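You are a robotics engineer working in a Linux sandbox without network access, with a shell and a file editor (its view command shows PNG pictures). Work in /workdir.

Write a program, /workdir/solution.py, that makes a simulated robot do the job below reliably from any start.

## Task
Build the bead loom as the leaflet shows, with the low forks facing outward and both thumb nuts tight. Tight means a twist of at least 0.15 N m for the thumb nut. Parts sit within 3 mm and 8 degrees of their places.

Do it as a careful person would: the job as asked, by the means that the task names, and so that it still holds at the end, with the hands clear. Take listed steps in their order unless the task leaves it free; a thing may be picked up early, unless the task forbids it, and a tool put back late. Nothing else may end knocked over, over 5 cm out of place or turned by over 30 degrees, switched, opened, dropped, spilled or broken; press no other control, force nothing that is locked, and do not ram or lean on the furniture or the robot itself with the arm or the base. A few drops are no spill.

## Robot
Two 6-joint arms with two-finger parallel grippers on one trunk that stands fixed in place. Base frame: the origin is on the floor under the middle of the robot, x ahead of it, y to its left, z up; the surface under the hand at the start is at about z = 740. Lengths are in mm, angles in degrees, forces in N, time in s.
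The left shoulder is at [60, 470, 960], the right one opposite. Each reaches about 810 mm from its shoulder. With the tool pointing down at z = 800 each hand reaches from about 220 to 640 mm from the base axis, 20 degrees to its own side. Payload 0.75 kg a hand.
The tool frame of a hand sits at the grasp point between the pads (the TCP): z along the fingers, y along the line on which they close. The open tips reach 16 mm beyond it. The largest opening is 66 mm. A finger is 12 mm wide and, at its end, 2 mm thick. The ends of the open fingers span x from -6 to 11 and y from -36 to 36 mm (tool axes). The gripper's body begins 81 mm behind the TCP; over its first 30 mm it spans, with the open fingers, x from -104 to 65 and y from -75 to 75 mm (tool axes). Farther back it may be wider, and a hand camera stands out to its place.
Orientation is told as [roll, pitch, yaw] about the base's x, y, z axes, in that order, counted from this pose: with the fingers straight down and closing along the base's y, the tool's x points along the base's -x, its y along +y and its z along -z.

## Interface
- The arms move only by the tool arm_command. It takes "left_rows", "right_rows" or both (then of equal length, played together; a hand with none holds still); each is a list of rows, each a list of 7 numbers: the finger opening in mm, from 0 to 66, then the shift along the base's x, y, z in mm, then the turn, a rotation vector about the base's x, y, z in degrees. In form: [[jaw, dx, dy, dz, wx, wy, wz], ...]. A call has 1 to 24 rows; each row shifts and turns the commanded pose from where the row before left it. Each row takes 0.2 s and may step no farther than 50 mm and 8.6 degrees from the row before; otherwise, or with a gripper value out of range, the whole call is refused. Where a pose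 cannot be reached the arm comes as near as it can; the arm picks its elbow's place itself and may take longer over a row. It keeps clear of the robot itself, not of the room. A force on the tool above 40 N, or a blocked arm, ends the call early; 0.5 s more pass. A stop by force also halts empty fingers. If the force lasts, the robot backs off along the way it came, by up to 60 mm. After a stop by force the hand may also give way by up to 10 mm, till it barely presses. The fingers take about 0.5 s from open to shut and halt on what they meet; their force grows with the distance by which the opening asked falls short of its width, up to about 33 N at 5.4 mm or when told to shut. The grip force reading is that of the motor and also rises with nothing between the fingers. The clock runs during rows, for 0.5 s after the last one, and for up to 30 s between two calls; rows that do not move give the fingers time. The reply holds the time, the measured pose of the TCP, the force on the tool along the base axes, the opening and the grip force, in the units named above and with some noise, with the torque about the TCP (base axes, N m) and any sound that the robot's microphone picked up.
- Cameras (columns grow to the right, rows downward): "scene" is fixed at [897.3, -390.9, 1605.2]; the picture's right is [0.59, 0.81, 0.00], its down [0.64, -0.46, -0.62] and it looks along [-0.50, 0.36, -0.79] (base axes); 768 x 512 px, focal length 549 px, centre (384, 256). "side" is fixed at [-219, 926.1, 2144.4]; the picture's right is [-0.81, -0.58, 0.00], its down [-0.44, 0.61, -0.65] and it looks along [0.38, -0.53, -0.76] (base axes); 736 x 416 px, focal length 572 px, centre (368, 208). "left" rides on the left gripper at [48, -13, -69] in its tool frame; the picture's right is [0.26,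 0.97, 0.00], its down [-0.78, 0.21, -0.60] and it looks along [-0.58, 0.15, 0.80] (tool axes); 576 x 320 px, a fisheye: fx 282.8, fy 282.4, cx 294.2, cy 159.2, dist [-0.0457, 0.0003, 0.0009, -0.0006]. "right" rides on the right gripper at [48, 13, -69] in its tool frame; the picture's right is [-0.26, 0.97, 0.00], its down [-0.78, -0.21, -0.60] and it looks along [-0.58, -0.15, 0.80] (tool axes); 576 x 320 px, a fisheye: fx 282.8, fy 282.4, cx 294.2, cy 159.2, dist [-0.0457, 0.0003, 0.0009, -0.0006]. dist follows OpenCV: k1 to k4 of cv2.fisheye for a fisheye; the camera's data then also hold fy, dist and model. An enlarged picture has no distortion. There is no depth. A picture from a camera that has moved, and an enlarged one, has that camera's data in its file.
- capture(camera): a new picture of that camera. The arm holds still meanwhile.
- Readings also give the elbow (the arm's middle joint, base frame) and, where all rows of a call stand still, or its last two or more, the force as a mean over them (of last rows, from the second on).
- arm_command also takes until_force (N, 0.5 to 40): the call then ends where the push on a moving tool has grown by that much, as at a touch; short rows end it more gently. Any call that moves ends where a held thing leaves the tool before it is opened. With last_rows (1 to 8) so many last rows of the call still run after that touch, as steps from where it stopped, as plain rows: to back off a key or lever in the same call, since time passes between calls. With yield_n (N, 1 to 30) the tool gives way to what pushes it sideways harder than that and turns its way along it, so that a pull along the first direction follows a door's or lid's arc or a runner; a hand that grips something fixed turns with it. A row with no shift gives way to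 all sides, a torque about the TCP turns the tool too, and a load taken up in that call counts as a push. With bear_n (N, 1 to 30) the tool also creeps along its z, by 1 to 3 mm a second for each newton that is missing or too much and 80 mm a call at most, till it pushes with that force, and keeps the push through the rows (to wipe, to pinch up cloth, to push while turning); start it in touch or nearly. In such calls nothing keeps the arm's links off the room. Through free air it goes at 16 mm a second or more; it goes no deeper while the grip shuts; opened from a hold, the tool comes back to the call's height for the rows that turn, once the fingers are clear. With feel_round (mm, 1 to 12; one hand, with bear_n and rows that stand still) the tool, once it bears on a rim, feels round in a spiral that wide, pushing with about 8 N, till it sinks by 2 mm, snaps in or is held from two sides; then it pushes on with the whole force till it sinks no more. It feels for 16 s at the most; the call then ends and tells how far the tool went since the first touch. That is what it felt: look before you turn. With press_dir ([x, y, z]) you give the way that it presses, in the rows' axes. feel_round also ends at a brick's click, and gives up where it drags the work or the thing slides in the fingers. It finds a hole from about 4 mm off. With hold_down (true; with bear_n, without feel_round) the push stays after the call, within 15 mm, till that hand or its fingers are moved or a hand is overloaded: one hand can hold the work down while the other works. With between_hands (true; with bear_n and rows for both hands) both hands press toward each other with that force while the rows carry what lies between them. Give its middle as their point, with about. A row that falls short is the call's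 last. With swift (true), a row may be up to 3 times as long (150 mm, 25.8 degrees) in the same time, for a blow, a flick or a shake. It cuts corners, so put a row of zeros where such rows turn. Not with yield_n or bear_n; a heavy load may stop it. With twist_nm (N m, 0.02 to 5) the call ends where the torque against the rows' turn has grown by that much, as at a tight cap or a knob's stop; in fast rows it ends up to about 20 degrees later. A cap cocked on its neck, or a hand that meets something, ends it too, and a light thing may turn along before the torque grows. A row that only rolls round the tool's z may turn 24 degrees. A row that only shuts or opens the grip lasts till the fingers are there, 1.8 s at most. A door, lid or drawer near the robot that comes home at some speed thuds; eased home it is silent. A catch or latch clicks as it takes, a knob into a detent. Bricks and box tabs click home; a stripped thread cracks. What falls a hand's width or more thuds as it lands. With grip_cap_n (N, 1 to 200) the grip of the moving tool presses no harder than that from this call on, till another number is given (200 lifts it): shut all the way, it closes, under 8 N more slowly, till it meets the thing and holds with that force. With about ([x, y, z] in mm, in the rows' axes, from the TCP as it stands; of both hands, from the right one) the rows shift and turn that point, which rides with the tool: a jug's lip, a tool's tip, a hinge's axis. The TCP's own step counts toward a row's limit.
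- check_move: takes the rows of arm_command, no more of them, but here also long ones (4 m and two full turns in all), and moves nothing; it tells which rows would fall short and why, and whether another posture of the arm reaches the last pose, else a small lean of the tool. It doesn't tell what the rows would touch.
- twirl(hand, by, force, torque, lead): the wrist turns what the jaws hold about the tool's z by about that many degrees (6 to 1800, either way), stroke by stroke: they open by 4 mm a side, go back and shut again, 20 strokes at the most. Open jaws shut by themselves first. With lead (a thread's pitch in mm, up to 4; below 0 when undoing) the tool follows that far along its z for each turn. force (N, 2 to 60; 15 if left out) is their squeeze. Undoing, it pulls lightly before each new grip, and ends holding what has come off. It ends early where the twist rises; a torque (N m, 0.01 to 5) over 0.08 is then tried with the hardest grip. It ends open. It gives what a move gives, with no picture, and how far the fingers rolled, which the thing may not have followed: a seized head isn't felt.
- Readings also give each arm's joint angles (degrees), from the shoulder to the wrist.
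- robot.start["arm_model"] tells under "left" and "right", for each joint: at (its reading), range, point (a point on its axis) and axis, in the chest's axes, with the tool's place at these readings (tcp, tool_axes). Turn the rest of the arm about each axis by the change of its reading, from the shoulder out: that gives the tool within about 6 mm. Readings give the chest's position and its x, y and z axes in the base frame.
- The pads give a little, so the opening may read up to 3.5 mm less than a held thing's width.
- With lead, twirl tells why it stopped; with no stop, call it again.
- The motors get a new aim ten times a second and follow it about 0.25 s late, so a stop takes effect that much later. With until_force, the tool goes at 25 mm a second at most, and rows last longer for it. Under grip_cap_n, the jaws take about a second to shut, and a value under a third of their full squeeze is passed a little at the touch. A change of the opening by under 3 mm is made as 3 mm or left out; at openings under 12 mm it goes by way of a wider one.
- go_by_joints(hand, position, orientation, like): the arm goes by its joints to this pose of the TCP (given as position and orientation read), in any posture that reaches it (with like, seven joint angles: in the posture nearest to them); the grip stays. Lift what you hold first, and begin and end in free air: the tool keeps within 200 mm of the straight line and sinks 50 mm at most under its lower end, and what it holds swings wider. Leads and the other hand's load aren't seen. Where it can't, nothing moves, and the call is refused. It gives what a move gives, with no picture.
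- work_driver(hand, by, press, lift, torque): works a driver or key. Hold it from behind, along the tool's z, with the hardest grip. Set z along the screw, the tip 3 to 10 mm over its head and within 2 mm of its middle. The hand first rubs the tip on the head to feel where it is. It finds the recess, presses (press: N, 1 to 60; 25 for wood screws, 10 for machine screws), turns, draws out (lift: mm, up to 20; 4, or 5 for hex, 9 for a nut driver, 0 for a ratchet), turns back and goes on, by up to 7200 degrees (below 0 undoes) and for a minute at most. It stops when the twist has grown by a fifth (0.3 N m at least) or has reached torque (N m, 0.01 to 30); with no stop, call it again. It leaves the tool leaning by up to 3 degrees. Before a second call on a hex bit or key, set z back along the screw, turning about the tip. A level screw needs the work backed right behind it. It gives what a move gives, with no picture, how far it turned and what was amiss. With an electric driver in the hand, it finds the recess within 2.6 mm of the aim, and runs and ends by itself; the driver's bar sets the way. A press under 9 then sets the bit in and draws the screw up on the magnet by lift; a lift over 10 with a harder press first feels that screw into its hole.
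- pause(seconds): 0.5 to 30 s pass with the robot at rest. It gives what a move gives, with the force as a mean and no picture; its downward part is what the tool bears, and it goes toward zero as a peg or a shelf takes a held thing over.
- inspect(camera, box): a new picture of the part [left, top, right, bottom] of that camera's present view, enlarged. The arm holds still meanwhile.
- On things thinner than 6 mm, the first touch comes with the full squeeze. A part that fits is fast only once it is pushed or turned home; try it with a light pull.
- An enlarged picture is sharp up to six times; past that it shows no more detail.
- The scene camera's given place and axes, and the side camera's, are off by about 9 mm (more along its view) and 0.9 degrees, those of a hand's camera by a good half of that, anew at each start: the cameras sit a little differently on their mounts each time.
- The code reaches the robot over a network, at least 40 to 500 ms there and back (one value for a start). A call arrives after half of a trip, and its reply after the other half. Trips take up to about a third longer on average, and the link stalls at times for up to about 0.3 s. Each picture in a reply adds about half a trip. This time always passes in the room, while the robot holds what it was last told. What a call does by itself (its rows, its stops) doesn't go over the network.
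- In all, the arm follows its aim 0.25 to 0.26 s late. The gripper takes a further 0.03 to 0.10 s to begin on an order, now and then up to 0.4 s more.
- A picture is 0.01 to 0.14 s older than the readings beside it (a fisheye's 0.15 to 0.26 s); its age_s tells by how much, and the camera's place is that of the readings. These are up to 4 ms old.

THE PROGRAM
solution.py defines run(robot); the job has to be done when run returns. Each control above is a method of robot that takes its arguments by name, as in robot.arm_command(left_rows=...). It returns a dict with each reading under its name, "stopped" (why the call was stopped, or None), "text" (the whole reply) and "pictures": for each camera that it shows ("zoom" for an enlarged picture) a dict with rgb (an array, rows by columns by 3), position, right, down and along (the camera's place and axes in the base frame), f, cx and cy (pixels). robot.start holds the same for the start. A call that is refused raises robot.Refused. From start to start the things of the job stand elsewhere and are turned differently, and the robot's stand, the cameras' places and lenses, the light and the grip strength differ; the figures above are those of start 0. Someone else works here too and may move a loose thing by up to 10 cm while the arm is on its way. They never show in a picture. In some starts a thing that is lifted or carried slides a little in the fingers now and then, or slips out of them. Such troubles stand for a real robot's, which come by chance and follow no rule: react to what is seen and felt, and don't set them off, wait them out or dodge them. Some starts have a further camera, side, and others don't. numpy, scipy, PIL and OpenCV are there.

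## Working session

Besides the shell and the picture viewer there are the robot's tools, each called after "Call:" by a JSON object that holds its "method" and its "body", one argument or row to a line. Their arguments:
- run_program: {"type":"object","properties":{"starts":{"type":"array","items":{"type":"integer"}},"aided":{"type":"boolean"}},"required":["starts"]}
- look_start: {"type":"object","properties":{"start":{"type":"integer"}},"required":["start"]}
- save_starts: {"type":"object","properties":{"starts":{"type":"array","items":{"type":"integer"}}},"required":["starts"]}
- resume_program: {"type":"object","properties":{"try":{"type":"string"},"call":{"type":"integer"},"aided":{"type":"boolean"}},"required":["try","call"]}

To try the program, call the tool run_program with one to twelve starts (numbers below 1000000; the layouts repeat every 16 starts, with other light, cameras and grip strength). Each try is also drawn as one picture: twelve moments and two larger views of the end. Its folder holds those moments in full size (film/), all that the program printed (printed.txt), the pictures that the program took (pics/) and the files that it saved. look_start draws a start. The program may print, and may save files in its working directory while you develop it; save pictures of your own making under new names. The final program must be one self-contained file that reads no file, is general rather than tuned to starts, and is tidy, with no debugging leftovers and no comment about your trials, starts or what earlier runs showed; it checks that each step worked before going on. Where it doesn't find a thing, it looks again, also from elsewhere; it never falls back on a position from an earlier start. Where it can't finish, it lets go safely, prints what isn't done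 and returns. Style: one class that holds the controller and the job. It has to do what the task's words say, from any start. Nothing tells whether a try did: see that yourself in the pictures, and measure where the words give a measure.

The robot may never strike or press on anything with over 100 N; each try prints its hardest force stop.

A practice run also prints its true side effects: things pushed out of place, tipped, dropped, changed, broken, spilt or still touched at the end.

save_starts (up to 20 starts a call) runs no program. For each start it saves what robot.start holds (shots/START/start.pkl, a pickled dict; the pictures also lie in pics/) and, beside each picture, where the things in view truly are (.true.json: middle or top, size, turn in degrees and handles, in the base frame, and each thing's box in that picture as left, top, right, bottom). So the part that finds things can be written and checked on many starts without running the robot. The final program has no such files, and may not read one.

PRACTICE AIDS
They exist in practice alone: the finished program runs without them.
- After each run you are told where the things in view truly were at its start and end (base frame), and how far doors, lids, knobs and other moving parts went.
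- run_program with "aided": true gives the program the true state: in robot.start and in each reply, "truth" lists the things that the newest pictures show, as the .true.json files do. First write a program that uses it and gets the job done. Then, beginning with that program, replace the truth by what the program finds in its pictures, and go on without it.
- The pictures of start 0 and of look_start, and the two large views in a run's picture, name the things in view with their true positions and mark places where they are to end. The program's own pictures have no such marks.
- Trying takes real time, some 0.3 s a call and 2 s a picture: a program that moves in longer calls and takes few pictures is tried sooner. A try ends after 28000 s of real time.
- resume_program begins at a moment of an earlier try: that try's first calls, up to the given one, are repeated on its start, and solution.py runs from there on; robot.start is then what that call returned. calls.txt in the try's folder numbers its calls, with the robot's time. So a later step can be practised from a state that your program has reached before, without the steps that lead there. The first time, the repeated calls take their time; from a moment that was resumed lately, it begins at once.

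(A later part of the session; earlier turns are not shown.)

```bash
cd /workdir; cat src/f_class.py
```

```text
# --------------------------------------------------------------------------- the robot at its job

WIDE_LENS = [60, 0, 516, 320]
JOINT_PLAY = np.array([0.3, 0.7, 0.4, 0.05, 0.05, 0.25])
JOINT_STIFFNESS = np.array([0.7, 1.6, 2.9, 0.2, 0.6, 0.26])
SLACK = spread(0.5, 0.5, 0.5, 0.12, 0.12, 0.12)
MODEL_ERROR = spread(0.12, 0.12, 0.12, 0.1, 0.1, 0.1)
SOCKETED = spread(0.3, 0.3, 0.2, 1, 0.5, 1)
NOTCHED = spread(0.8, 1.5, 0.5, 0.3, 0.1, 0.7)
SEATED, STANDING = spread(0.7, 0.7, 0.7, 1, 1, 1), spread(2.5, 2.5, 0.15, 0.2, 0.2, 3)
ROW_SHIFT, ROW_TURN, ROW_ROLL, ROWS = 42.0, 8.0, 23.0, 24
STROKE, LEAD_IN, PITCH = 270.0, 4.8, 1.0
WORK_AREA = ((190, 760), (-570, 570))
BEYOND_DOUBT = 0.15
MOST_SETBACKS = 14
TIGHT, FIRM_TWIST = 0.15, 0.2


class Setback(Exception):
    """A step did not work out, and left it in doubt where these things are."""

    def __init__(self, reason, *things):
        super().__init__(reason)
        self.things = things


def read_pose(reading, name):
    roll, pitch, yaw = reading[name + "_orientation"]
    return frame(reading[name + "_position"], about_z(yaw) @ about_y(pitch) @ about_x(roll) @ TOOL_DOWN)


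class LoomBuilder:
    """Keeps one Gaussian belief about arms, cameras and parts, moves the arms by it, and builds the loom."""

    def __init__(self, robot):
        self.robot = robot
        self.mean, self.doubt = np.zeros(0), np.zeros((0, 0))
        self.kinds = kinds()
        self.things = []
        self.arms = [self.new_arm(name) for name in ("left", "right")]
        self.cameras = [Record(name=name, picture=picture, slot=self.unknown(spread(8, 8, 10, 0.8, 0.8, 0.8)))
                        for name, picture in robot.start["pictures"].items() if name in ("scene", "side")]
        self.base = self.new_thing("base", "base")
        self.block = self.new_thing("block", "parts block")
        self.cradle = self.new_thing("cradle", "bar cradle")
        self.spools = {colour: self.new_thing("spool", colour + " spool", colour) for colour in STUDS}
        self.nuts = [self.new_thing("nut", "thumb nut") for _ in STUDS]
        self.cup = self.new_thing("cup", "bead cup")
        self.uprights = [self.new_thing("upright", "upright") for _ in SOCKETS]
        self.rollers = [self.new_thing("roller", "warp roller") for _ in range(2)]
        self.bars = [self.new_thing("bar", "spring bar") for _ in range(2)]
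        for upright, socket in zip(self.uprights, SOCKETS):
            self.put(upright, flat(*socket, BLOCK), SOCKETED, self.block)
        for shaft, (x, z) in zip(self.rollers + self.bars, NOTCHES):
            self.put(shaft, flat(x, 0, z), NOTCHED, self.cradle)
        self.steps = leaflet_steps()
        self.front, self.back, self.far_views, self.doubted = None, 650.0, [], ()

    # ----------------------------------------------------------------------- belief

    def unknown(self, doubt):
        """Adds six unknowns to the belief and gives their indices."""
        slot = np.arange(6) + len(self.mean)
        self.mean, self.doubt = np.r_[self.mean, np.zeros(6)], np.pad(self.doubt, (0, 6))
        self.loosen(slot, doubt)
        return slot

    def loosen(self, slot, doubt, memory=1.0):
        """Adds doubt to six unknowns, of whose past value only the given share is kept."""
        self.mean[slot] *= memory
        self.doubt[slot] *= memory
        self.doubt[:, slot] *= memory
        self.doubt[np.ix_(slot, slot)] += doubt

    def new_arm(self, name):
        start = self.robot.start
        arm = arm_geometry(name, start)
        arm.zeros = self.unknown(spread(1.0, 0.9, 1.1, 3.5, 2.5, 3.0))
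        arm.mount = self.unknown(spread(5, 5, 5, 0.3, 0.3, 0.3))
        arm.eye = self.unknown(spread(5, 5, 7, 0.6, 0.6, 0.6))
        arm.slack = self.unknown(SLACK)
        arm.read = read_pose(start, name)
        arm.q = joint_angles(arm, arm.read)
        arm.aim = joint_angles(arm, frame(arm.read[:3, 3] + UP * 6, TOOL_DOWN))
        arm.centre, arm.sag, arm.looked = arm.aim - arm.q, 0.0, arm.q
        arm.jaw = arm.opening = start[name + "_width"]
        arm.lens, arm.tips, arm.gauged, arm.calibrated = None, [], False, False
        arm.held, arm.width, arm.free, arm.adrift = None, 0.0, None, False
        return arm

    def new_thing(self, sort, name, colour=None):
        thing = Record(name=name, sort=sort, colour=colour, kind=self.kinds[sort], slot=self.unknown(np.eye(6)), rest=None,
                       last=None, parent=None, holder=None, done=False, twist=0.0)
        self.things.append(thing)
        return thing

    def put(self, thing, rest, doubt, parent=None, holder=None):
        """Believes anew that the thing rests at this pose: on the table, on a parent or in a hand."""
        if thing.holder:
            thing.holder.held = None
        if holder:
            holder.held = thing
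        thing.rest, thing.leeway, thing.parent, thing.holder = rest, doubt, parent, holder
        self.loosen(thing.slot, doubt, 0.0)

    def tool(self, arm, q=None, mean=None):
        """Where the tool truly is when the joints read q."""
        mean = self.mean if mean is None else mean
        pose = tool_pose(arm, (arm.q if q is None else q) + mean[arm.zeros])
        return nudged(self.mounting(arm, mean) @ pose, mean[arm.slack])

    @staticmethod
    def mounting(arm, mean):
        return nudged(frame(arm.shoulder), mean[arm.mount]) @ frame(-arm.shoulder)

    def readings_for(self, arm, pose):
        """What the joints read when the tool truly is at the pose."""
        bare = inverse(self.mounting(arm, self.mean)) @ nudged(pose, -self.mean[arm.slack])
        return joint_angles(arm, bare) - self.mean[arm.zeros]

    def pose(self, thing, mean=None):
        own = self.own_pose(thing, mean)
        if thing.holder:
            return self.tool(thing.holder, None, mean) @ own
        return self.pose(thing.parent, mean) @ own if thing.parent else own

    def own_pose(self, thing, mean=None):
        """The pose of a thing in the frame of the hand that holds it or of the parent that bears it."""
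        return nudged(thing.rest, (self.mean if mean is None else mean)[thing.slot])

    def family(self, thing):
        """The parts that the thing's sockets or notches hold in place, and the shape that they make with it."""
        parts = [other for other in self.things if other.parent is thing and other.rest is not None
                 and (thing is not self.base or other.done and other.sort == "upright")]
        if not parts:
            return parts, thing.kind.shape
        return parts, assembly([(thing.kind.shape, np.eye(4))] + [(part.kind.shape, self.own_pose(part)) for part in parts])

    def known(self, spared=()):
        return [thing for thing in self.things if thing.rest is not None and not any(thing is other for other in spared)
                and (not thing.parent or thing.parent.rest is not None)]

    # ----------------------------------------------------------------------- looking

    def look(self, arm):
        """A view from a hand's camera."""
        view = view_of(self.robot.inspect(camera=arm.name, box=WIDE_LENS)["pictures"]["zoom"])
        if arm.lens is None:
            arm.lens = inverse(arm.read) @ view.pose
        memory = math.exp(-length(arm.q - arm.looked) / 40)
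        self.loosen(arm.slack, SLACK * (1 - memory ** 2), memory)
        arm.looked = arm.q
        view.arm, view.q, view.limbs = arm, arm.q, self.limbs(arm)
        if not arm.gauged and arm.opening > 64:
            self.see_fingers(view)
        return view

    def look_from(self, camera, corners):
        """An enlarged view from a fixed camera that takes in these points, or None if it sees none of them."""
        whole = view_of(camera.picture)
        pixels = project(whole, corners).clip(0, whole.image.shape[1::-1]).astype(int)
        if np.ptp(pixels, axis=0).min() < 30:
            return None
        view = view_of(self.robot.inspect(camera=camera.name, box=np.r_[pixels.min(0), pixels.max(0)].tolist())["pictures"]["zoom"])
        view.arm, view.camera, view.given, view.limbs = None, camera, view.pose, self.limbs(None)
        return view

    def viewpoint(self, view, mean):
        if view.arm:
            return self.tool(view.arm, view.q, mean) @ nudged(view.arm.lens, mean[view.arm.eye])
        return nudged(view.given, mean[view.camera.slot])

    def limbs(self, looking):
        """The solids of both hands, and of the arms but the one that looks."""
        solids, corners = [], np.array(list(itertools.product((-32, 32), repeat=3)))
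        for arm in self.arms:
            solids += placed(hand_solids(round(arm.opening)), self.tool(arm))
            if arm is not looking:
                elbow, wrist, _ = skeleton(arm, arm.q)
                solids += [hull(np.vstack([corners + a, corners + b])) for a, b in ((arm.shoulder, elbow), (elbow, wrist))]
        return solids

    def blockers(self, view, spared):
        """The solids that may hide something from the view: the arms and all things but the spared ones."""
        return view.limbs + [solid for thing in self.known(spared) for solid in placed(thing.kind.shape.solids, self.pose(thing))]

    def sight(self, view, shape, where, blockers, leeway=MODEL_ERROR):
        """Fits a shape whose pose is where(mean) to the view, without changing the belief."""
        view.pose = self.viewpoint(view, self.mean)
        expected = where(self.mean)
        slopes = np.zeros((6, len(self.mean)))
        for index in range(0, len(self.mean), 6):
            for offset, step in enumerate([None] + list(np.eye(6))):
                mean = self.mean.copy()
                mean[index:index + 6] += 0.01 * (np.arange(1, 7) ** 0.5 if step is None else step)
                twist = twist_between(expected, view.pose @ inverse(self.viewpoint(view, mean)) @ where(mean)) / 0.01
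                if step is not None:
                    slopes[:, index + offset - 1] = twist
                elif abs(twist).max() < 1e-4:
                    break
        doubt = slopes @ self.doubt @ slopes.T + leeway
        fit = locate(view, shape, expected, doubt, blockers)
        fit.doubt, fit.slopes, fit.twist = doubt, slopes, twist_between(expected, fit.pose)
        fit.surprise = math.sqrt(fit.twist @ np.linalg.solve(doubt, fit.twist))
        return fit

    def learn(self, fit):
        gain = self.doubt @ fit.slopes.T @ np.linalg.inv(fit.doubt)
        settled = np.linalg.inv(np.linalg.inv(fit.doubt) + fit.weight)
        self.mean = self.mean + gain @ fit.twist
        self.doubt = self.doubt - gain @ (fit.doubt - settled) @ gain.T

    def observe(self, view, thing, least=0.0, strict=False):
        """Measures a thing in a view; tells whether it was seen where it is believed. If strict, it may not be plainly absent."""
        parts, shape = self.family(thing)
        fit = self.sight(view, shape, lambda mean: self.pose(thing, mean), self.blockers(view, [thing, *parts]))
        if strict and fit.count > 100 and fit.score < 0.7 * thing.kind.sure:
            raise Setback(f"the {thing.name} has moved", thing)
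        if fit.count < 20 or fit.score < max(thing.kind.sure, least):
            return False
        self.learn(fit)
        return True

    def expect(self, view, thing):
        """Measures a thing that has to be in the view, after the parent that bears it."""
        unseen = [thing.parent] if thing.parent and not self.observe(view, thing.parent) else []
        if not self.observe(view, thing):
            raise Setback(f"the {thing.name} is not seen where it should be", *unseen, thing)

    def see_fingers(self, view):
        """Learns from the open fingers' edges how the camera sits on the hand, once three views agree on it."""
        arm = view.arm
        fit = self.sight(view, finger_shape(arm.opening), lambda mean: self.tool(arm, None, mean), [])
        if fit.score > 0.8:
            arm.tips.append(carry(inverse(view.pose) @ fit.pose, (3, 0, 16)))
            if sum(length(tip - arm.tips[-1]) < 0.6 for tip in arm.tips) >= 3:
                self.learn(fit)
                arm.gauged = True

    # ----------------------------------------------------------------------- moving

    def note(self, reading):
        for arm in self.arms:
            arm.read = read_pose(reading, arm.name)
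            arm.q, arm.opening = joint_angles(arm, arm.read), reading[arm.name + "_width"]
            arm.force, arm.twist = np.array(reading[arm.name + "_force"]), -arm.read[:3, 2] @ reading[arm.name + "_moment"]
            arm.joints = list(reading[arm.name + "_joint angles"])

    def play(self, arm, aims, rest=0, **options):
        """Moves the arm's aim through these joint angles; tells whether it ran to the end."""
        rows = []
        for start, end in zip([arm.aim] + list(aims), aims):
            count, excess = 1, 2.0
            turn = ROW_TURN if abs(end - start)[:5].max() > 1e-9 else ROW_ROLL
            while excess > 1:
                poses = [tool_pose(arm, q) for q in np.linspace(start, end, count + 1)]
                steps = np.array([twist_between(a, b) for a, b in zip(poses, poses[1:])])
                excess = max(np.linalg.norm(steps[:, :3], axis=1).max() / ROW_SHIFT,
                             np.linalg.norm(steps[:, 3:], axis=1).max() / turn)
                count = math.ceil(count * excess)
            rows += steps.tolist()
        rows = [[float(arm.jaw)] + row for row in rows + [[0.0] * 6] * rest]
        before = arm.q
        for first in range(0, len(rows), ROWS):
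            reading = self.robot.arm_command(**{arm.name + "_rows": rows[first:first + ROWS]}, **options)
            self.note(reading)
            if reading["stopped"] or "out of reach" in reading["text"]:
                for either in self.arms:
                    either.adrift = True
                self.take_aim(arm)
                return False
        if len(aims):
            arm.aim = aims[-1]
        lag, moved = arm.aim - arm.q, arm.q - before
        if moved[1] > 0.35 and arm.force[2] < 8:
            arm.sag = lag[1]
        arm.centre = np.where(abs(moved) > 0.15, lag - np.sign(moved) * JOINT_PLAY,
                              np.clip(arm.centre, lag - JOINT_PLAY, lag + JOINT_PLAY))
        return True

    def take_aim(self, arm):
        """A call that ends early leaves the commanded poses unknown; this sets one to hold its arm where it is."""
        arm.aim = arm.q + arm.centre
        pose = tool_pose(arm, arm.aim)
        axes = pose[:3, :3] @ TOOL_DOWN
        angles = [heading(axes[2, :0:-1]), -math.asin(axes[2, 0]) / RADIAN, heading(axes[:2, 0])]
        try:
            self.note(self.robot.go_by_joints(hand=arm.name, position=pose[:3, 3].tolist(), orientation=angles, like=arm.joints))
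            arm.adrift = False
        except self.robot.Refused:
            arm.aim = arm.q

    def aim_for(self, arm, q, start):
        """The aim under which the joints, coming from start, stop at q in spite of friction and sag."""
        way = q - start
        share = np.clip(abs(way) / 0.08, 0, 1) ** 2
        return q + share * (arm.centre + np.sign(way) * JOINT_PLAY) + (1 - share) * (arm.aim - arm.q)

    def steer(self, arm, *poses, rest=0):
        """A short move through free air, by way of these poses."""
        stops = [arm.q] + [self.readings_for(arm, within_reach(arm, pose)) for pose in poses]
        self.nudge(arm, [self.aim_for(arm, q, before) for before, q in zip(stops, stops[1:])], rest, keep=0.0)
        arm.free = None

    def nudge(self, arm, aims, rest=0, keep=1.0):
        """Plays aims that may meet a load; of the known sag, which a load would falsify, this share is kept."""
        centre = arm.centre
        whole = self.play(arm, aims, rest)
        if arm.held and not arm.jaw and abs(arm.opening - arm.width) > 4:
            raise Setback(f"the {arm.held.name} has left the fingers", arm.held)
        if not whole:
            raise Setback("the arm was stopped")
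        arm.centre = arm.centre + keep * (centre - arm.centre)

    def set_jaw(self, arm, opening):
        arm.jaw = float(np.clip(opening, 0, 66))
        self.nudge(arm, [], 2)

    def clearance(self, arm, pose, opening, obstacles, load=None):
        """The least distance from the hand, and its load, to the obstacles, the table, the trunk and the leaflet.

        The fingertips count as a little higher than they are: they may come close to what lies under them."""
        hand = hand_points(round(opening), arm.side)
        points = carry(pose, hand) + UP * np.maximum(hand[:, 2:] - 2, 0) / 2
        points = points if load is None else np.vstack([points, carry(pose, load)])
        heights = points[:, 2] - TABLE
        behind = (self.back + 0.35 * heights - points[:, 0])[heights < 330]
        near = least_distance(points[heights < 135], obstacles)
        return min(behind.min(initial=40), trunk_distance(points), heights.min(), near)

    def obstacles(self, spared=()):
        return [(self.pose(thing), thing.kind) for thing in self.known(spared) if not thing.holder]

    def travel(self, arm, pose, rest=0):
        """Goes up, across and down to a pose, as low as the things on the table allow."""
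        for other in self.arms:
            if other is not arm:
                self.park(other)
        self.fly(arm, pose)
        self.steer(arm, pose, rest=rest)

    def fly(self, arm, pose):
        if arm.adrift:
            self.take_aim(arm)
        obstacles, start = self.obstacles(), self.tool(arm)
        load = carry(self.own_pose(arm.held), arm.held.kind.shape.edges[::6, :3]) if arm.held else None
        opening = arm.opening if arm.held else max(arm.jaw, arm.opening)
        for height in np.arange(min(start[2, 3], pose[2, 3]), TABLE + 330, 20):
            ends = [self.readings_for(arm, within_reach(arm, shifted(end, UP * max(height - end[2, 3], 0))))
                    for end in (start, pose)]
            count = int(abs(ends[1] - ends[0]) @ (0.5, 0.4, 0.3, 0.2, 0.2, 0.1)) + 3
            if all(self.clearance(arm, self.tool(arm, q), opening, obstacles, load) > 22 for q in np.linspace(*ends, count)):
                break
        last = self.readings_for(arm, within_reach(arm, shifted(pose, UP * min(max(height - pose[2, 3], 0), 15))))
        stops = [arm.q, ends[0], ends[1], last]
        aims = [self.aim_for(arm, q, before) for before, q in zip(stops, stops[1:]) if abs(q - before).max() > 0.3]
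        if aims:
            self.nudge(arm, aims, keep=0.0)

    def park(self, arm):
        home = frame(arm.shoulder + (230, -20 * arm.side, 20), TOOL_DOWN)
        if length(self.tool(arm)[:3, 3] - home[:3, 3]) > 40:
            self.fly(arm, home)

    def point_slopes(self, arm, point):
        """Shift of a point of the tool, and turn of the tool, per degree of each joint."""
        slopes = jacobian(arm, arm.q)
        slopes[:3] += np.cross(slopes[3:].T * RADIAN, self.tool(arm)[:3, :3] @ point).T
        return slopes

    def wrist_change(self, arm, point, move):
        """The turns of the wrist's joints, which have the least play, that move a point of the tool by x, y and yaw."""
        return np.r_[0, 0, 0, np.linalg.solve(self.point_slopes(arm, point)[[0, 1, 5], 3:], move)]

    def astray(self, arm, goal, point):
        """The x, y and yaw that would bring a point of the tool right over its goal."""
        tool = self.tool(arm)
        return np.r_[(carry(goal, point) - carry(tool, point))[:2], twist_between(tool, goal)[5]]

    def sink(self, arm, goal, point, step, gain=0.6):
        """Lowers the tool by a step while the wrist keeps a point of it over its goal.

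        Tells whether the tool has come to bear on something."""
        slopes, height = self.point_slopes(arm, point), self.miss(arm, goal, point)[1]
        change = np.linalg.solve(slopes, [0, 0, -step, 0, 0, 0])
        change += gain * self.wrist_change(arm, point, self.astray(arm, goal, point))
        if step >= 1:
            change[1] += max(arm.sag - (arm.aim - arm.q)[1] - 0.25, 0)
        centre = arm.centre
        shake = [arm.aim + change + (0, 0, 0, 0, 0, 2.5)] if step < 1 else []
        self.nudge(arm, shake + [arm.aim + change], keep=0.4)
        sunk = height - self.miss(arm, goal, point)[1]
        if sunk > 0.6 * step + 0.3 or not arm.free:
            arm.free = Record(force=min(arm.force[2], arm.free.force + 2 if arm.free else 8), lag=arm.aim - arm.q, owed=0.0)
        elif step:
            arm.centre = centre
            arm.free.owed += step - sunk
        return arm.force[2] > arm.free.force + 8 or (sunk < 0.6 and arm.free.owed > 8)

    def miss(self, arm, goal, point):
        """How far a point of the tool lies beside and above its goal."""
        offset = carry(self.tool(arm), point) - carry(goal, point)
        return length(offset[:2]), offset[2]

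    def settle(self, arm, goal, point, height, tolerance):
        """Comes down to this height above the goal with the point right over it, or until the hand touches."""
        patience = 5
        for _ in range(20):
            beside, above = self.miss(arm, goal, point)
            left = above - height
            if left < 0.8:
                patience -= 1
                if beside < tolerance or patience < 0:
                    break
            if left > 22 or beside > 5:
                self.steer(arm, shifted(goal, UP * (height + max(left / 2.5, 9))))
            elif self.sink(arm, goal, point, np.clip(left - 0.5, 0, max(2.0, 0.45 * left))):
                self.unload(arm)
                break
        beside, above = self.miss(arm, goal, point)
        if beside > 2.5 or above > height + 3.5:
            raise Setback("the hand did not come to rest at its goal")

    def lower(self, arm, goal, point, mouth):
        """Lowers the tool until it is at its goal or bears lightly on something, and gives the height that is left."""
        above = self.miss(arm, goal, point)[1]
        for _ in range(30):
            step = 2.5 if above > mouth - 5 else np.clip(above - 3, 2.5, 8)
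            bearing = self.sink(arm, goal, point, step, 0.5 if above > mouth - 1.5 else 0.0)
            above = self.miss(arm, goal, point)[1]
            if bearing or above < -0.5 or (above < 1.5 and arm.free.owed > 3):
                break
        return above

    def unload(self, arm):
        """Takes back what the aim has gone on since the hand last sank freely."""
        self.nudge(arm, [arm.q + arm.free.lag])
        arm.free.owed = 0.0

    def stir(self, arm, goal, point, radius):
        """Leads a point of the tool round a small level circle about its goal, so that a part that bears on a rim drops in."""
        astray = self.astray(arm, goal, point)
        circle = [about_z(heading(astray) + angle)[:, 0] * radius for angle in range(0, 405, 45)] + [np.zeros(3)]
        self.nudge(arm, [arm.aim + self.wrist_change(arm, point, astray + offset) for offset in circle])

    def rise(self, arm, height, rest=0):
        start = self.tool(arm)
        self.steer(arm, shifted(start, UP * min(5, height / 2)))
        self.steer(arm, shifted(start, UP * height * 0.4), shifted(start, UP * height), rest=rest)
```

```bash
cd /workdir; cat src/g_choose.py src/i_find.py
```

```text
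    # ----------------------------------------------------------------------- choosing grips

    def room_cost(self, arm, pose, opening, obstacles):
        """What the lack of room costs when the hand comes down to a pose and goes up again."""
        cost = 0.0
        for lift in (0, 10, 25, 50):
            room = self.clearance(arm, shifted(pose, UP * lift), opening, obstacles)
            if room < 3:
                return np.inf
            cost += max(10 - room, 0) ** 2 / 80
        return cost

    def best_turn(self, arm, thing, place, hold, rough, obstacles):
        """The full cost of a grip on the thing at a place, and the turn of the thing onto itself that makes it least."""
        best, obstacles = (np.inf, None), obstacles + [(place, thing.kind)]
        for index in np.argsort(rough):
            if rough[index] >= best[0]:
                break
            turn = thing.kind.turns[index]
            cost = rough[index] + self.room_cost(arm, place @ turn @ hold.pose, min(hold.width + 16, 66), obstacles)
            if cost < best[0]:
                best = cost, turn
        return best

    def berth(self, parent, pose, toll=0.0, seat=None):
        """A place for a part, on the table or on a parent."""
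        return Record(parent=parent, pose=pose, place=self.pose(parent) @ pose if parent else pose, toll=toll, seat=seat)

    def free_berths(self, thing, rests, keep_off=None):
        """Places on the table and on the base, within reach of either arm or both, where the thing may rest like this."""
        size = thing.kind.size if len(rests) == 1 else max(thing.kind.size, thing.kind.shape.radius)
        spots = [self.berth(None, flat(x, y, TABLE)) for x in np.arange(self.front + size + 10, self.back - 90, 25)
                 for y in range(-450, 451, 25)]
        spots = [spot for spot in spots if keep_off is None or gaps(keep_off, spot.place[None, :3, 3]).min() > 65]
        spots += [self.berth(self.base, flat(x, y, PLATE)) for x in range(-70, 71, 20) for y in range(-5, 76, 20)
                  if y + size < 105 and self.base.rest is not None]
        places = np.array([spot.place[:3, 3] for spot in spots])
        room = np.min([distances(carry(inverse(pose), places + UP * 15), sort.shape.bulks) if sort is not self.base.kind else
                       np.where(places[:, 2] > TABLE + 1, 99, distances(carry(inverse(pose), places), sort.shape.bulks))
                       for pose, sort in self.obstacles([thing])], 0) - size
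        tolls = np.where(room < 12, np.inf, np.maximum(45 - room, 0) ** 2 / 600)
        tolls += np.linalg.norm(places - self.pose(thing)[:3, 3], axis=1) / 800
        spans = [np.linalg.norm(places[:, :2] - arm.shoulder[:2], axis=1) for arm in self.arms]
        left, right = [(np.maximum(span - 500, 0) ** 2 + np.maximum(380 - span, 0) ** 2) / 4000 for span in spans]
        chosen = {index for far, count in ((left, 3), (right, 3), (left + right, 5))
                  for index in distinct(places, -tolls - far, 38, count)}
        return [self.berth(spots[index].parent, spots[index].pose @ flat(0, 0, 0, yaw) @ rest, PASS_ON + tolls[index] / 2)
                for index in sorted(chosen) for rest in rests for yaw in yaws(thing.kind, rest, 30)]

    def route(self, thing, goals, stops=()):
        """The first move on the thing's cheapest way to one of the goals, on which it may be gripped anew at the stops."""
        arms, grips = self.arms, thing.kind.grips
        if thing.holder:
            arms, grips = [thing.holder], [Record(pose=inverse(self.own_pose(thing)), width=thing.holder.width, cost=0, lean=0)]
        berths = [self.berth(None, self.pose(thing), np.inf), *stops, *goals]
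        holds, obstacles, turns = list(itertools.product(arms, grips)), self.obstacles([thing]), {}
        rough = np.hstack([grip_costs(arm, [berth.place for berth in berths], grips, thing.kind.turns) for arm in arms])
        if thing.sort == "nut" and berths[-1].seat:
            rough[-1, [hold.lean != 0 for _, hold in holds]] = np.inf
        costs, tolls = rough.min(2), np.array([berth.toll for berth in berths])
        if thing.holder:
            costs[0], turns[0, 0] = 0.0, np.eye(4)
        while True:
            path, cost = cheapest_path(costs, tolls, np.arange(len(berths)) > len(stops))
            if not path:
                return Record(cost=np.inf)
            if all(edge in turns for edge in path):
                (arm, hold), berth = holds[path[0][1]], berths[path[1][0]]
                return Record(thing=thing, arm=arm, grip=hold, start=turns[path[0]], parent=berth.parent, seat=berth.seat,
                              pose=berth.pose @ turns[path[1]], cost=cost)
            for place, index in set(path) - set(turns):
                costs[place, index], turns[place, index] = self.best_turn(
                    holds[index][0], thing, berths[place].place, holds[index][1], rough[place, index], obstacles)

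    def next_move(self, things, seat):
        """The first move on the cheapest way of one of the things to the seat."""
        goals = [self.berth(self.base, seat.pose, seat=seat)]
        for rests in (things[0].kind.rests[:1], things[0].kind.rests):
            move = min((self.route(thing, goals, self.free_berths(thing, rests)) for thing in things), key=lambda move: move.cost)
            if move.cost < np.inf:
                return move
        raise Setback(f"no grip brings the {things[0].name} to its place", *things)

    # ----------------------------------------------------------------------- choosing where the base stands

    def stand(self):
        pose = self.pose(self.base)
        return np.array([*pose[:2, 3], heading(pose[:2, 0])])

    def stand_cost(self, stands):
        """How hard the open seats are to reach, for each of these stands of the base."""
        total = np.zeros(stands.shape[:-1])
        for seat in (seat for step in self.steps for seat in step if not seat.thing and seat.sort != "spool"):
            sort = self.kinds[seat.sort]
            if not hasattr(seat, "wrists"):
                seat.wrists = wrist_places(self.arms[0], seat.pose, sort.grips[:1 if seat.sort == "nut" else None], sort.turns)
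            wrists, costs = spun(stands, seat.wrists[0]), seat.wrists[1]
            rack = {"upright": self.block, "roller": self.cradle, "bar": self.cradle}.get(seat.sort)
            efforts = [(reach_strain(arm, wrists) * (2 if seat.sort == "nut" else 1) + costs).min(-1)
                       + (PASS_ON if rack and self.pose(rack)[1, 3] * arm.side > 0 else 0) for arm in self.arms]
            total += np.minimum(*efforts)
        if any(not seat.thing for seat in self.steps[-1]):
            spots = spun(stands, rectangle(0, 35, PLATE, 70, 40, 70))[..., :2]
            total += sum(np.maximum(np.linalg.norm(spots - arm.shoulder[:2], axis=-1) - 580, 0) ** 2
                         for arm in self.arms).min(-1) / 1200
        overhang = self.front - spun(stands, rectangle(0, 0, 0, 160, 95, 40))[..., 0].min(-1)
        return total + np.maximum(overhang, 0) ** 2 / 600

    def slides(self, start):
        """All short and long pulls at a mortise that may follow a start, each with its cost."""
        ways = np.array([about_z(angle)[:2, 0] for angle in range(0, 360, 15)])
        walls = np.vstack([carry(self.pose(rack), rectangle(0, 0, 0, 100, 62, 8)[:, :3]) for rack in (self.block, self.cradle)]
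                          + [line((self.back - 30, -300, 0), (self.back - 30, 300, 0), 10)[:, :3]])
        loose = [thing for thing in self.known() if thing.kind.grips and not thing.parent and not thing.holder]
        places = np.array([self.pose(thing)[:3, 3] for thing in loose]).reshape(-1, 3)
        sizes = np.array([thing.kind.size for thing in loose])
        least_gap = min(14, gaps(start.stand, walls).min() - 0.5)
        leeway = np.minimum(sizes + 14, gaps(start.stand, places) - 0.5)
        options = []
        for arm, seat in itertools.product(self.arms, (seat for seat in self.steps[3] if not seat.thing)):
            handle = seat.pose[:3, 3]
            if length((spun(start.stand, handle[None])[0] - arm.shoulder)[:2]) > 650:
                continue
            stands = slid(start.stand, handle, ways, 24)
            span = np.linalg.norm((spun(stands, handle[None])[..., 0, :] - arm.shoulder)[..., :2], axis=-1)
            blocked = (gaps(stands, walls).min(-1) < least_gap) | (span > 650) | (span < 270) | (stands[..., 0] < self.front + 55)
            swept = np.maximum.accumulate(gaps(stands, places) < leeway, 1) | start.swept
            effort = start.effort + 1.2 + np.arange(1, 25) * STRIDE / 150 + np.maximum.accumulate(span.clip(570) - 570, 1) / 50
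            costs = effort + swept.sum(-1) * 2.0 + self.stand_cost(stands)
            for way, step in np.argwhere(~np.maximum.accumulate(blocked, 1)):
                pull = Record(arm=arm, handle=handle, track=stands[way, :step + 1], way=ways[way])
                options.append(Record(pulls=start.pulls + [pull], stand=stands[way, step], swept=swept[way, step],
                                      effort=effort[way, step], cost=costs[way, step], loose=loose))
        return options

    def slide_plans(self):
        """Sequences of up to three pulls that leave the base at a better stand, the best first."""
        here = Record(pulls=[], stand=self.stand(), swept=False, effort=0.0)
        plans, starts = [], [here]
        for _ in range(3):
            options = [option for start in starts for option in self.slides(start)]
            if not options:
                break
            places = np.array([option.stand for option in options]) * (1, 1, 2.5)
            starts = [options[index] for index in distinct(places, [-option.cost for option in options], 35, 10)]
            plans += starts
        limit = self.stand_cost(here.stand) - 1.0
        return sorted((plan for plan in plans if plan.cost < limit), key=lambda plan: plan.cost)

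    # ----------------------------------------------------------------------- finding things

    def peek(self, point, spin=0, lean=10, arms=None, height=140):
        """A view of a place on the table from the hand that gets there best."""
        obstacles, options = self.obstacles(), []
        for arm, slant, turn in itertools.product(arms or self.arms, range(-30, 61, 10), (0, 90, -90, 180)):
            axes = about_z(heading(point - arm.shoulder)) @ about_y(-slant) @ about_z(spin + turn) @ TOOL_DOWN
            pose = frame(np.r_[point[:2], TABLE + 15] + axes[:, 2] / axes[2, 2] * (height - 15), axes)
            cost = strain(arm, pose) + ((slant - lean) / 25) ** 2 + abs(turn) / 45 + 4 * bool(arm.held)
            if cost < np.inf:
                options.append((cost + max(30 - self.clearance(arm, pose, 66, obstacles), 0) ** 2 / 20, arm, pose))
        if not options:
            return None
        _, arm, pose = min(options, key=lambda option: option[0])
        arm.jaw = arm.jaw if arm.held else 66.0
        self.travel(arm, pose, 1)
        return self.look(arm)

    def overview(self):
        """Enlarged views of the whole table from the fixed cameras, with the arms out of the way."""
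        if not self.far_views:
            for arm in self.arms:
                self.park(arm)
            views = [self.look_from(camera, np.array(list(itertools.product((230, 730), (y - 210, y + 210), (TABLE, TABLE + 40)))))
                     for camera in self.cameras for y in (0, 340, -340)]
            self.far_views = [view for view in views if view]
            for view in self.far_views if self.base.rest is not None else []:
                self.observe(view, self.base, strict=True)
        return self.far_views

    def ground(self, thing, centre, radius, step):
        """A grid of places round a centre, on the table or on the flat top on which a part would come to lie there."""
        x, y = np.meshgrid(*[np.arange(max(middle - radius, low), min(middle + radius, high), step)
                             for middle, (low, high) in zip(centre, WORK_AREA)])
        places = np.c_[x.ravel(), y.ravel(), np.full(x.size, TABLE)]
        for other in self.known():
            pose = self.pose(other)
            for box in other.kind.shape.bulks if other.sort in ("base", "block", "cradle", "spool") and pose[2, 2] > 0.99 else []:
                beside = distances(carry(inverse(pose), places) * (1, 1, 0) + UP * box[2], box[None])
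                if thing.kind.grips:
                    places[beside < 0, 2] = np.maximum(places[beside < 0, 2], pose[2, 3] + box[2] + box[5])
                else:
                    places = places[beside > 40]
        return places

    def match(self, view, thing, centre, radius, tumbled=False):
        """The best fits to a view of a lost thing round a centre, at rest on a flat top or else leaning on something."""
        shape, blockers = self.family(thing)[1], self.blockers(view, [])
        step, view.pose = float(np.clip(shape.radius / 9, 4, 12)), self.viewpoint(view, self.mean)
        places, eye = self.ground(thing, centre, radius, step), view.pose[:3, 3]
        places = places[inside(view, project(view, places), 8)]
        if thing.kind.grips:
            twins = [solid for other in self.known() if other.sort == thing.sort
                     for solid in placed(other.kind.shape.solids, self.pose(other))]
            middles = places + UP * 10
            places = places[~(hidden(middles, eye, blockers) | hidden(middles + unit(middles - eye) * 90, eye, twins))]
        if not len(places):
            return []
        turn = 0.9 * step / shape.radius / RADIAN
        leeway = spread(6, 6, 9, 9, 9, 9) if tumbled else spread(step, step, 0.3, 0.2, 0.2, turn)
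        stances = tumbles(thing.kind) if tumbled else [
            flat(0, 0, 0, yaw) @ rest for rest in thing.kind.rests[:1 if thing.last is None else None]
            for yaw in yaws(thing.kind, rest, turn)]
        starts = proposals(view, shape, np.array(stances), places, step, 10 + min(len(stances) // 10, 50))
        rough = sorted((refine(view, shape, pose, pose, leeway, blockers, 6.0) for pose in starts), key=credit)
        fits = []
        for guess in rough[-4:]:
            fit = self.sight(view, shape, lambda mean: guess.pose, blockers, leeway)
            fit.leeway, fit.middle = leeway, carry(fit.pose, shape.middle)
            fit.rest = fit.pose if tumbled else nudged(guess.start, twist_between(guess.start, fit.pose) * (1, 1, 0, 0, 0, 1))
            if not thing.colour or thread_colour(view, fit.pose) == thing.colour:
                fits.append(fit)
        return fits

    def hints(self, thing):
        """Places that are worth a close look for a lost thing, each with the radius to search."""
        if thing.last is not None:
            yield carry(thing.last, thing.kind.shape.middle), 130
        fits = [fit for view in self.overview() for fit in self.match(view, thing, (0, 0), 1000) if credit(fit) > thing.kind.sure]
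        middles = np.array([fit.middle for fit in fits])
        backing = [sum(credit(other) - thing.kind.sure for other in fits if length(other.middle - fit.middle) < 12) for fit in fits]
        for index in distinct(middles, np.add(backing, [credit(fit) for fit in fits]), 40, 4) if fits else []:
            yield middles[index], 55
        for x, y in itertools.product((340, 580), (0, 200, -200, 400, -400)):
            yield np.array([x, y, TABLE]), 170

    def find(self, thing):
        """Searches for a thing until a close view shows it beyond doubt."""
        for centre, radius in self.hints(thing):
            view = self.peek(centre, height=140 if thing.kind.grips else 190)
            if view and self.recognise(view, thing, centre, radius):
                return
        raise Setback(f"the {thing.name} is not found")

    def recognise(self, view, thing, centre, radius):
        """Takes the thing into the belief if the view shows it: where it last was, or elsewhere round the centre."""
        for other in self.known():
            if not other.kind.grips and length(self.pose(other)[:3, 3] - centre) < 260:
                self.observe(view, other, strict=True)
        parent, least = thing.parent, thing.kind.sure + BEYOND_DOUBT
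        if thing.last is not None and length(thing.last[:2, 3] - centre[:2]) < radius:
            leeway = thing.leeway if parent else STANDING
            self.put(thing, inverse(self.pose(parent)) @ thing.last if parent else thing.last, leeway, parent)
            if self.observe(view, thing, least):
                return True
        for tumbled in (False, True) if thing.kind.grips and thing.last is not None else (False,):
            thing.rest = None
            fit = max(self.match(view, thing, centre, radius, tumbled), key=credit, default=None)
            if fit and credit(fit) > least:
                parent = self.base if thing.kind.grips and gaps(self.stand(), fit.middle[None])[0] < 0 else None
                self.put(thing, inverse(self.pose(parent)) @ fit.rest if parent else fit.rest, fit.leeway * 4, parent)
                if self.observe(view, thing) and (thing.last is None or self.seen_again(thing)):
                    return True
        thing.rest = None
        return False

    def seen_again(self, thing):
        """Tells whether a view from the other side bears out where the thing is believed."""
        view = self.peek(carry(self.pose(thing), thing.kind.shape.middle), 150, 20)
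        return not view or self.observe(view, thing, thing.kind.sure + BEYOND_DOUBT / 2)

    def calibrate(self, arm):
        """Learns the arm's errors by looking at the base from several sides."""
        centre = self.pose(self.base)[:3, 3] + (-20, -60 * arm.side, 0)
        seen = 0
        for spin, lean, height in ((0, 30, 170), (80, 10, 150), (-80, 20, 150), (170, 30, 150), (40, 20, 170), (-40, 30, 170)):
            view = self.peek(centre, spin, lean, [arm], height)
            seen += bool(view) and self.observe(view, self.base)
            arm.calibrated = seen >= 3 and arm.gauged
            if arm.calibrated:
                return
        raise Setback(f"the {arm.name} camera does not show the base and the fingers clearly", self.base)

    def survey(self):
        """Finds whatever is lost, the base first, and with the first survey the free depth of the table."""
        for thing in self.things:
            if thing.rest is None:
                self.find(thing)
            for arm in self.arms:
                if not arm.calibrated:
                    self.calibrate(arm)
                    for view in self.far_views:
                        self.observe(view, self.base)
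        if self.front is None:
            spans = np.concatenate([carry(self.pose(thing), thing.kind.shape.edges[:, :3])[:, 0] for thing in self.things])
            self.front, self.back = min(300.0, spans.min() - 5), max(self.back, spans.max() + 20)
```

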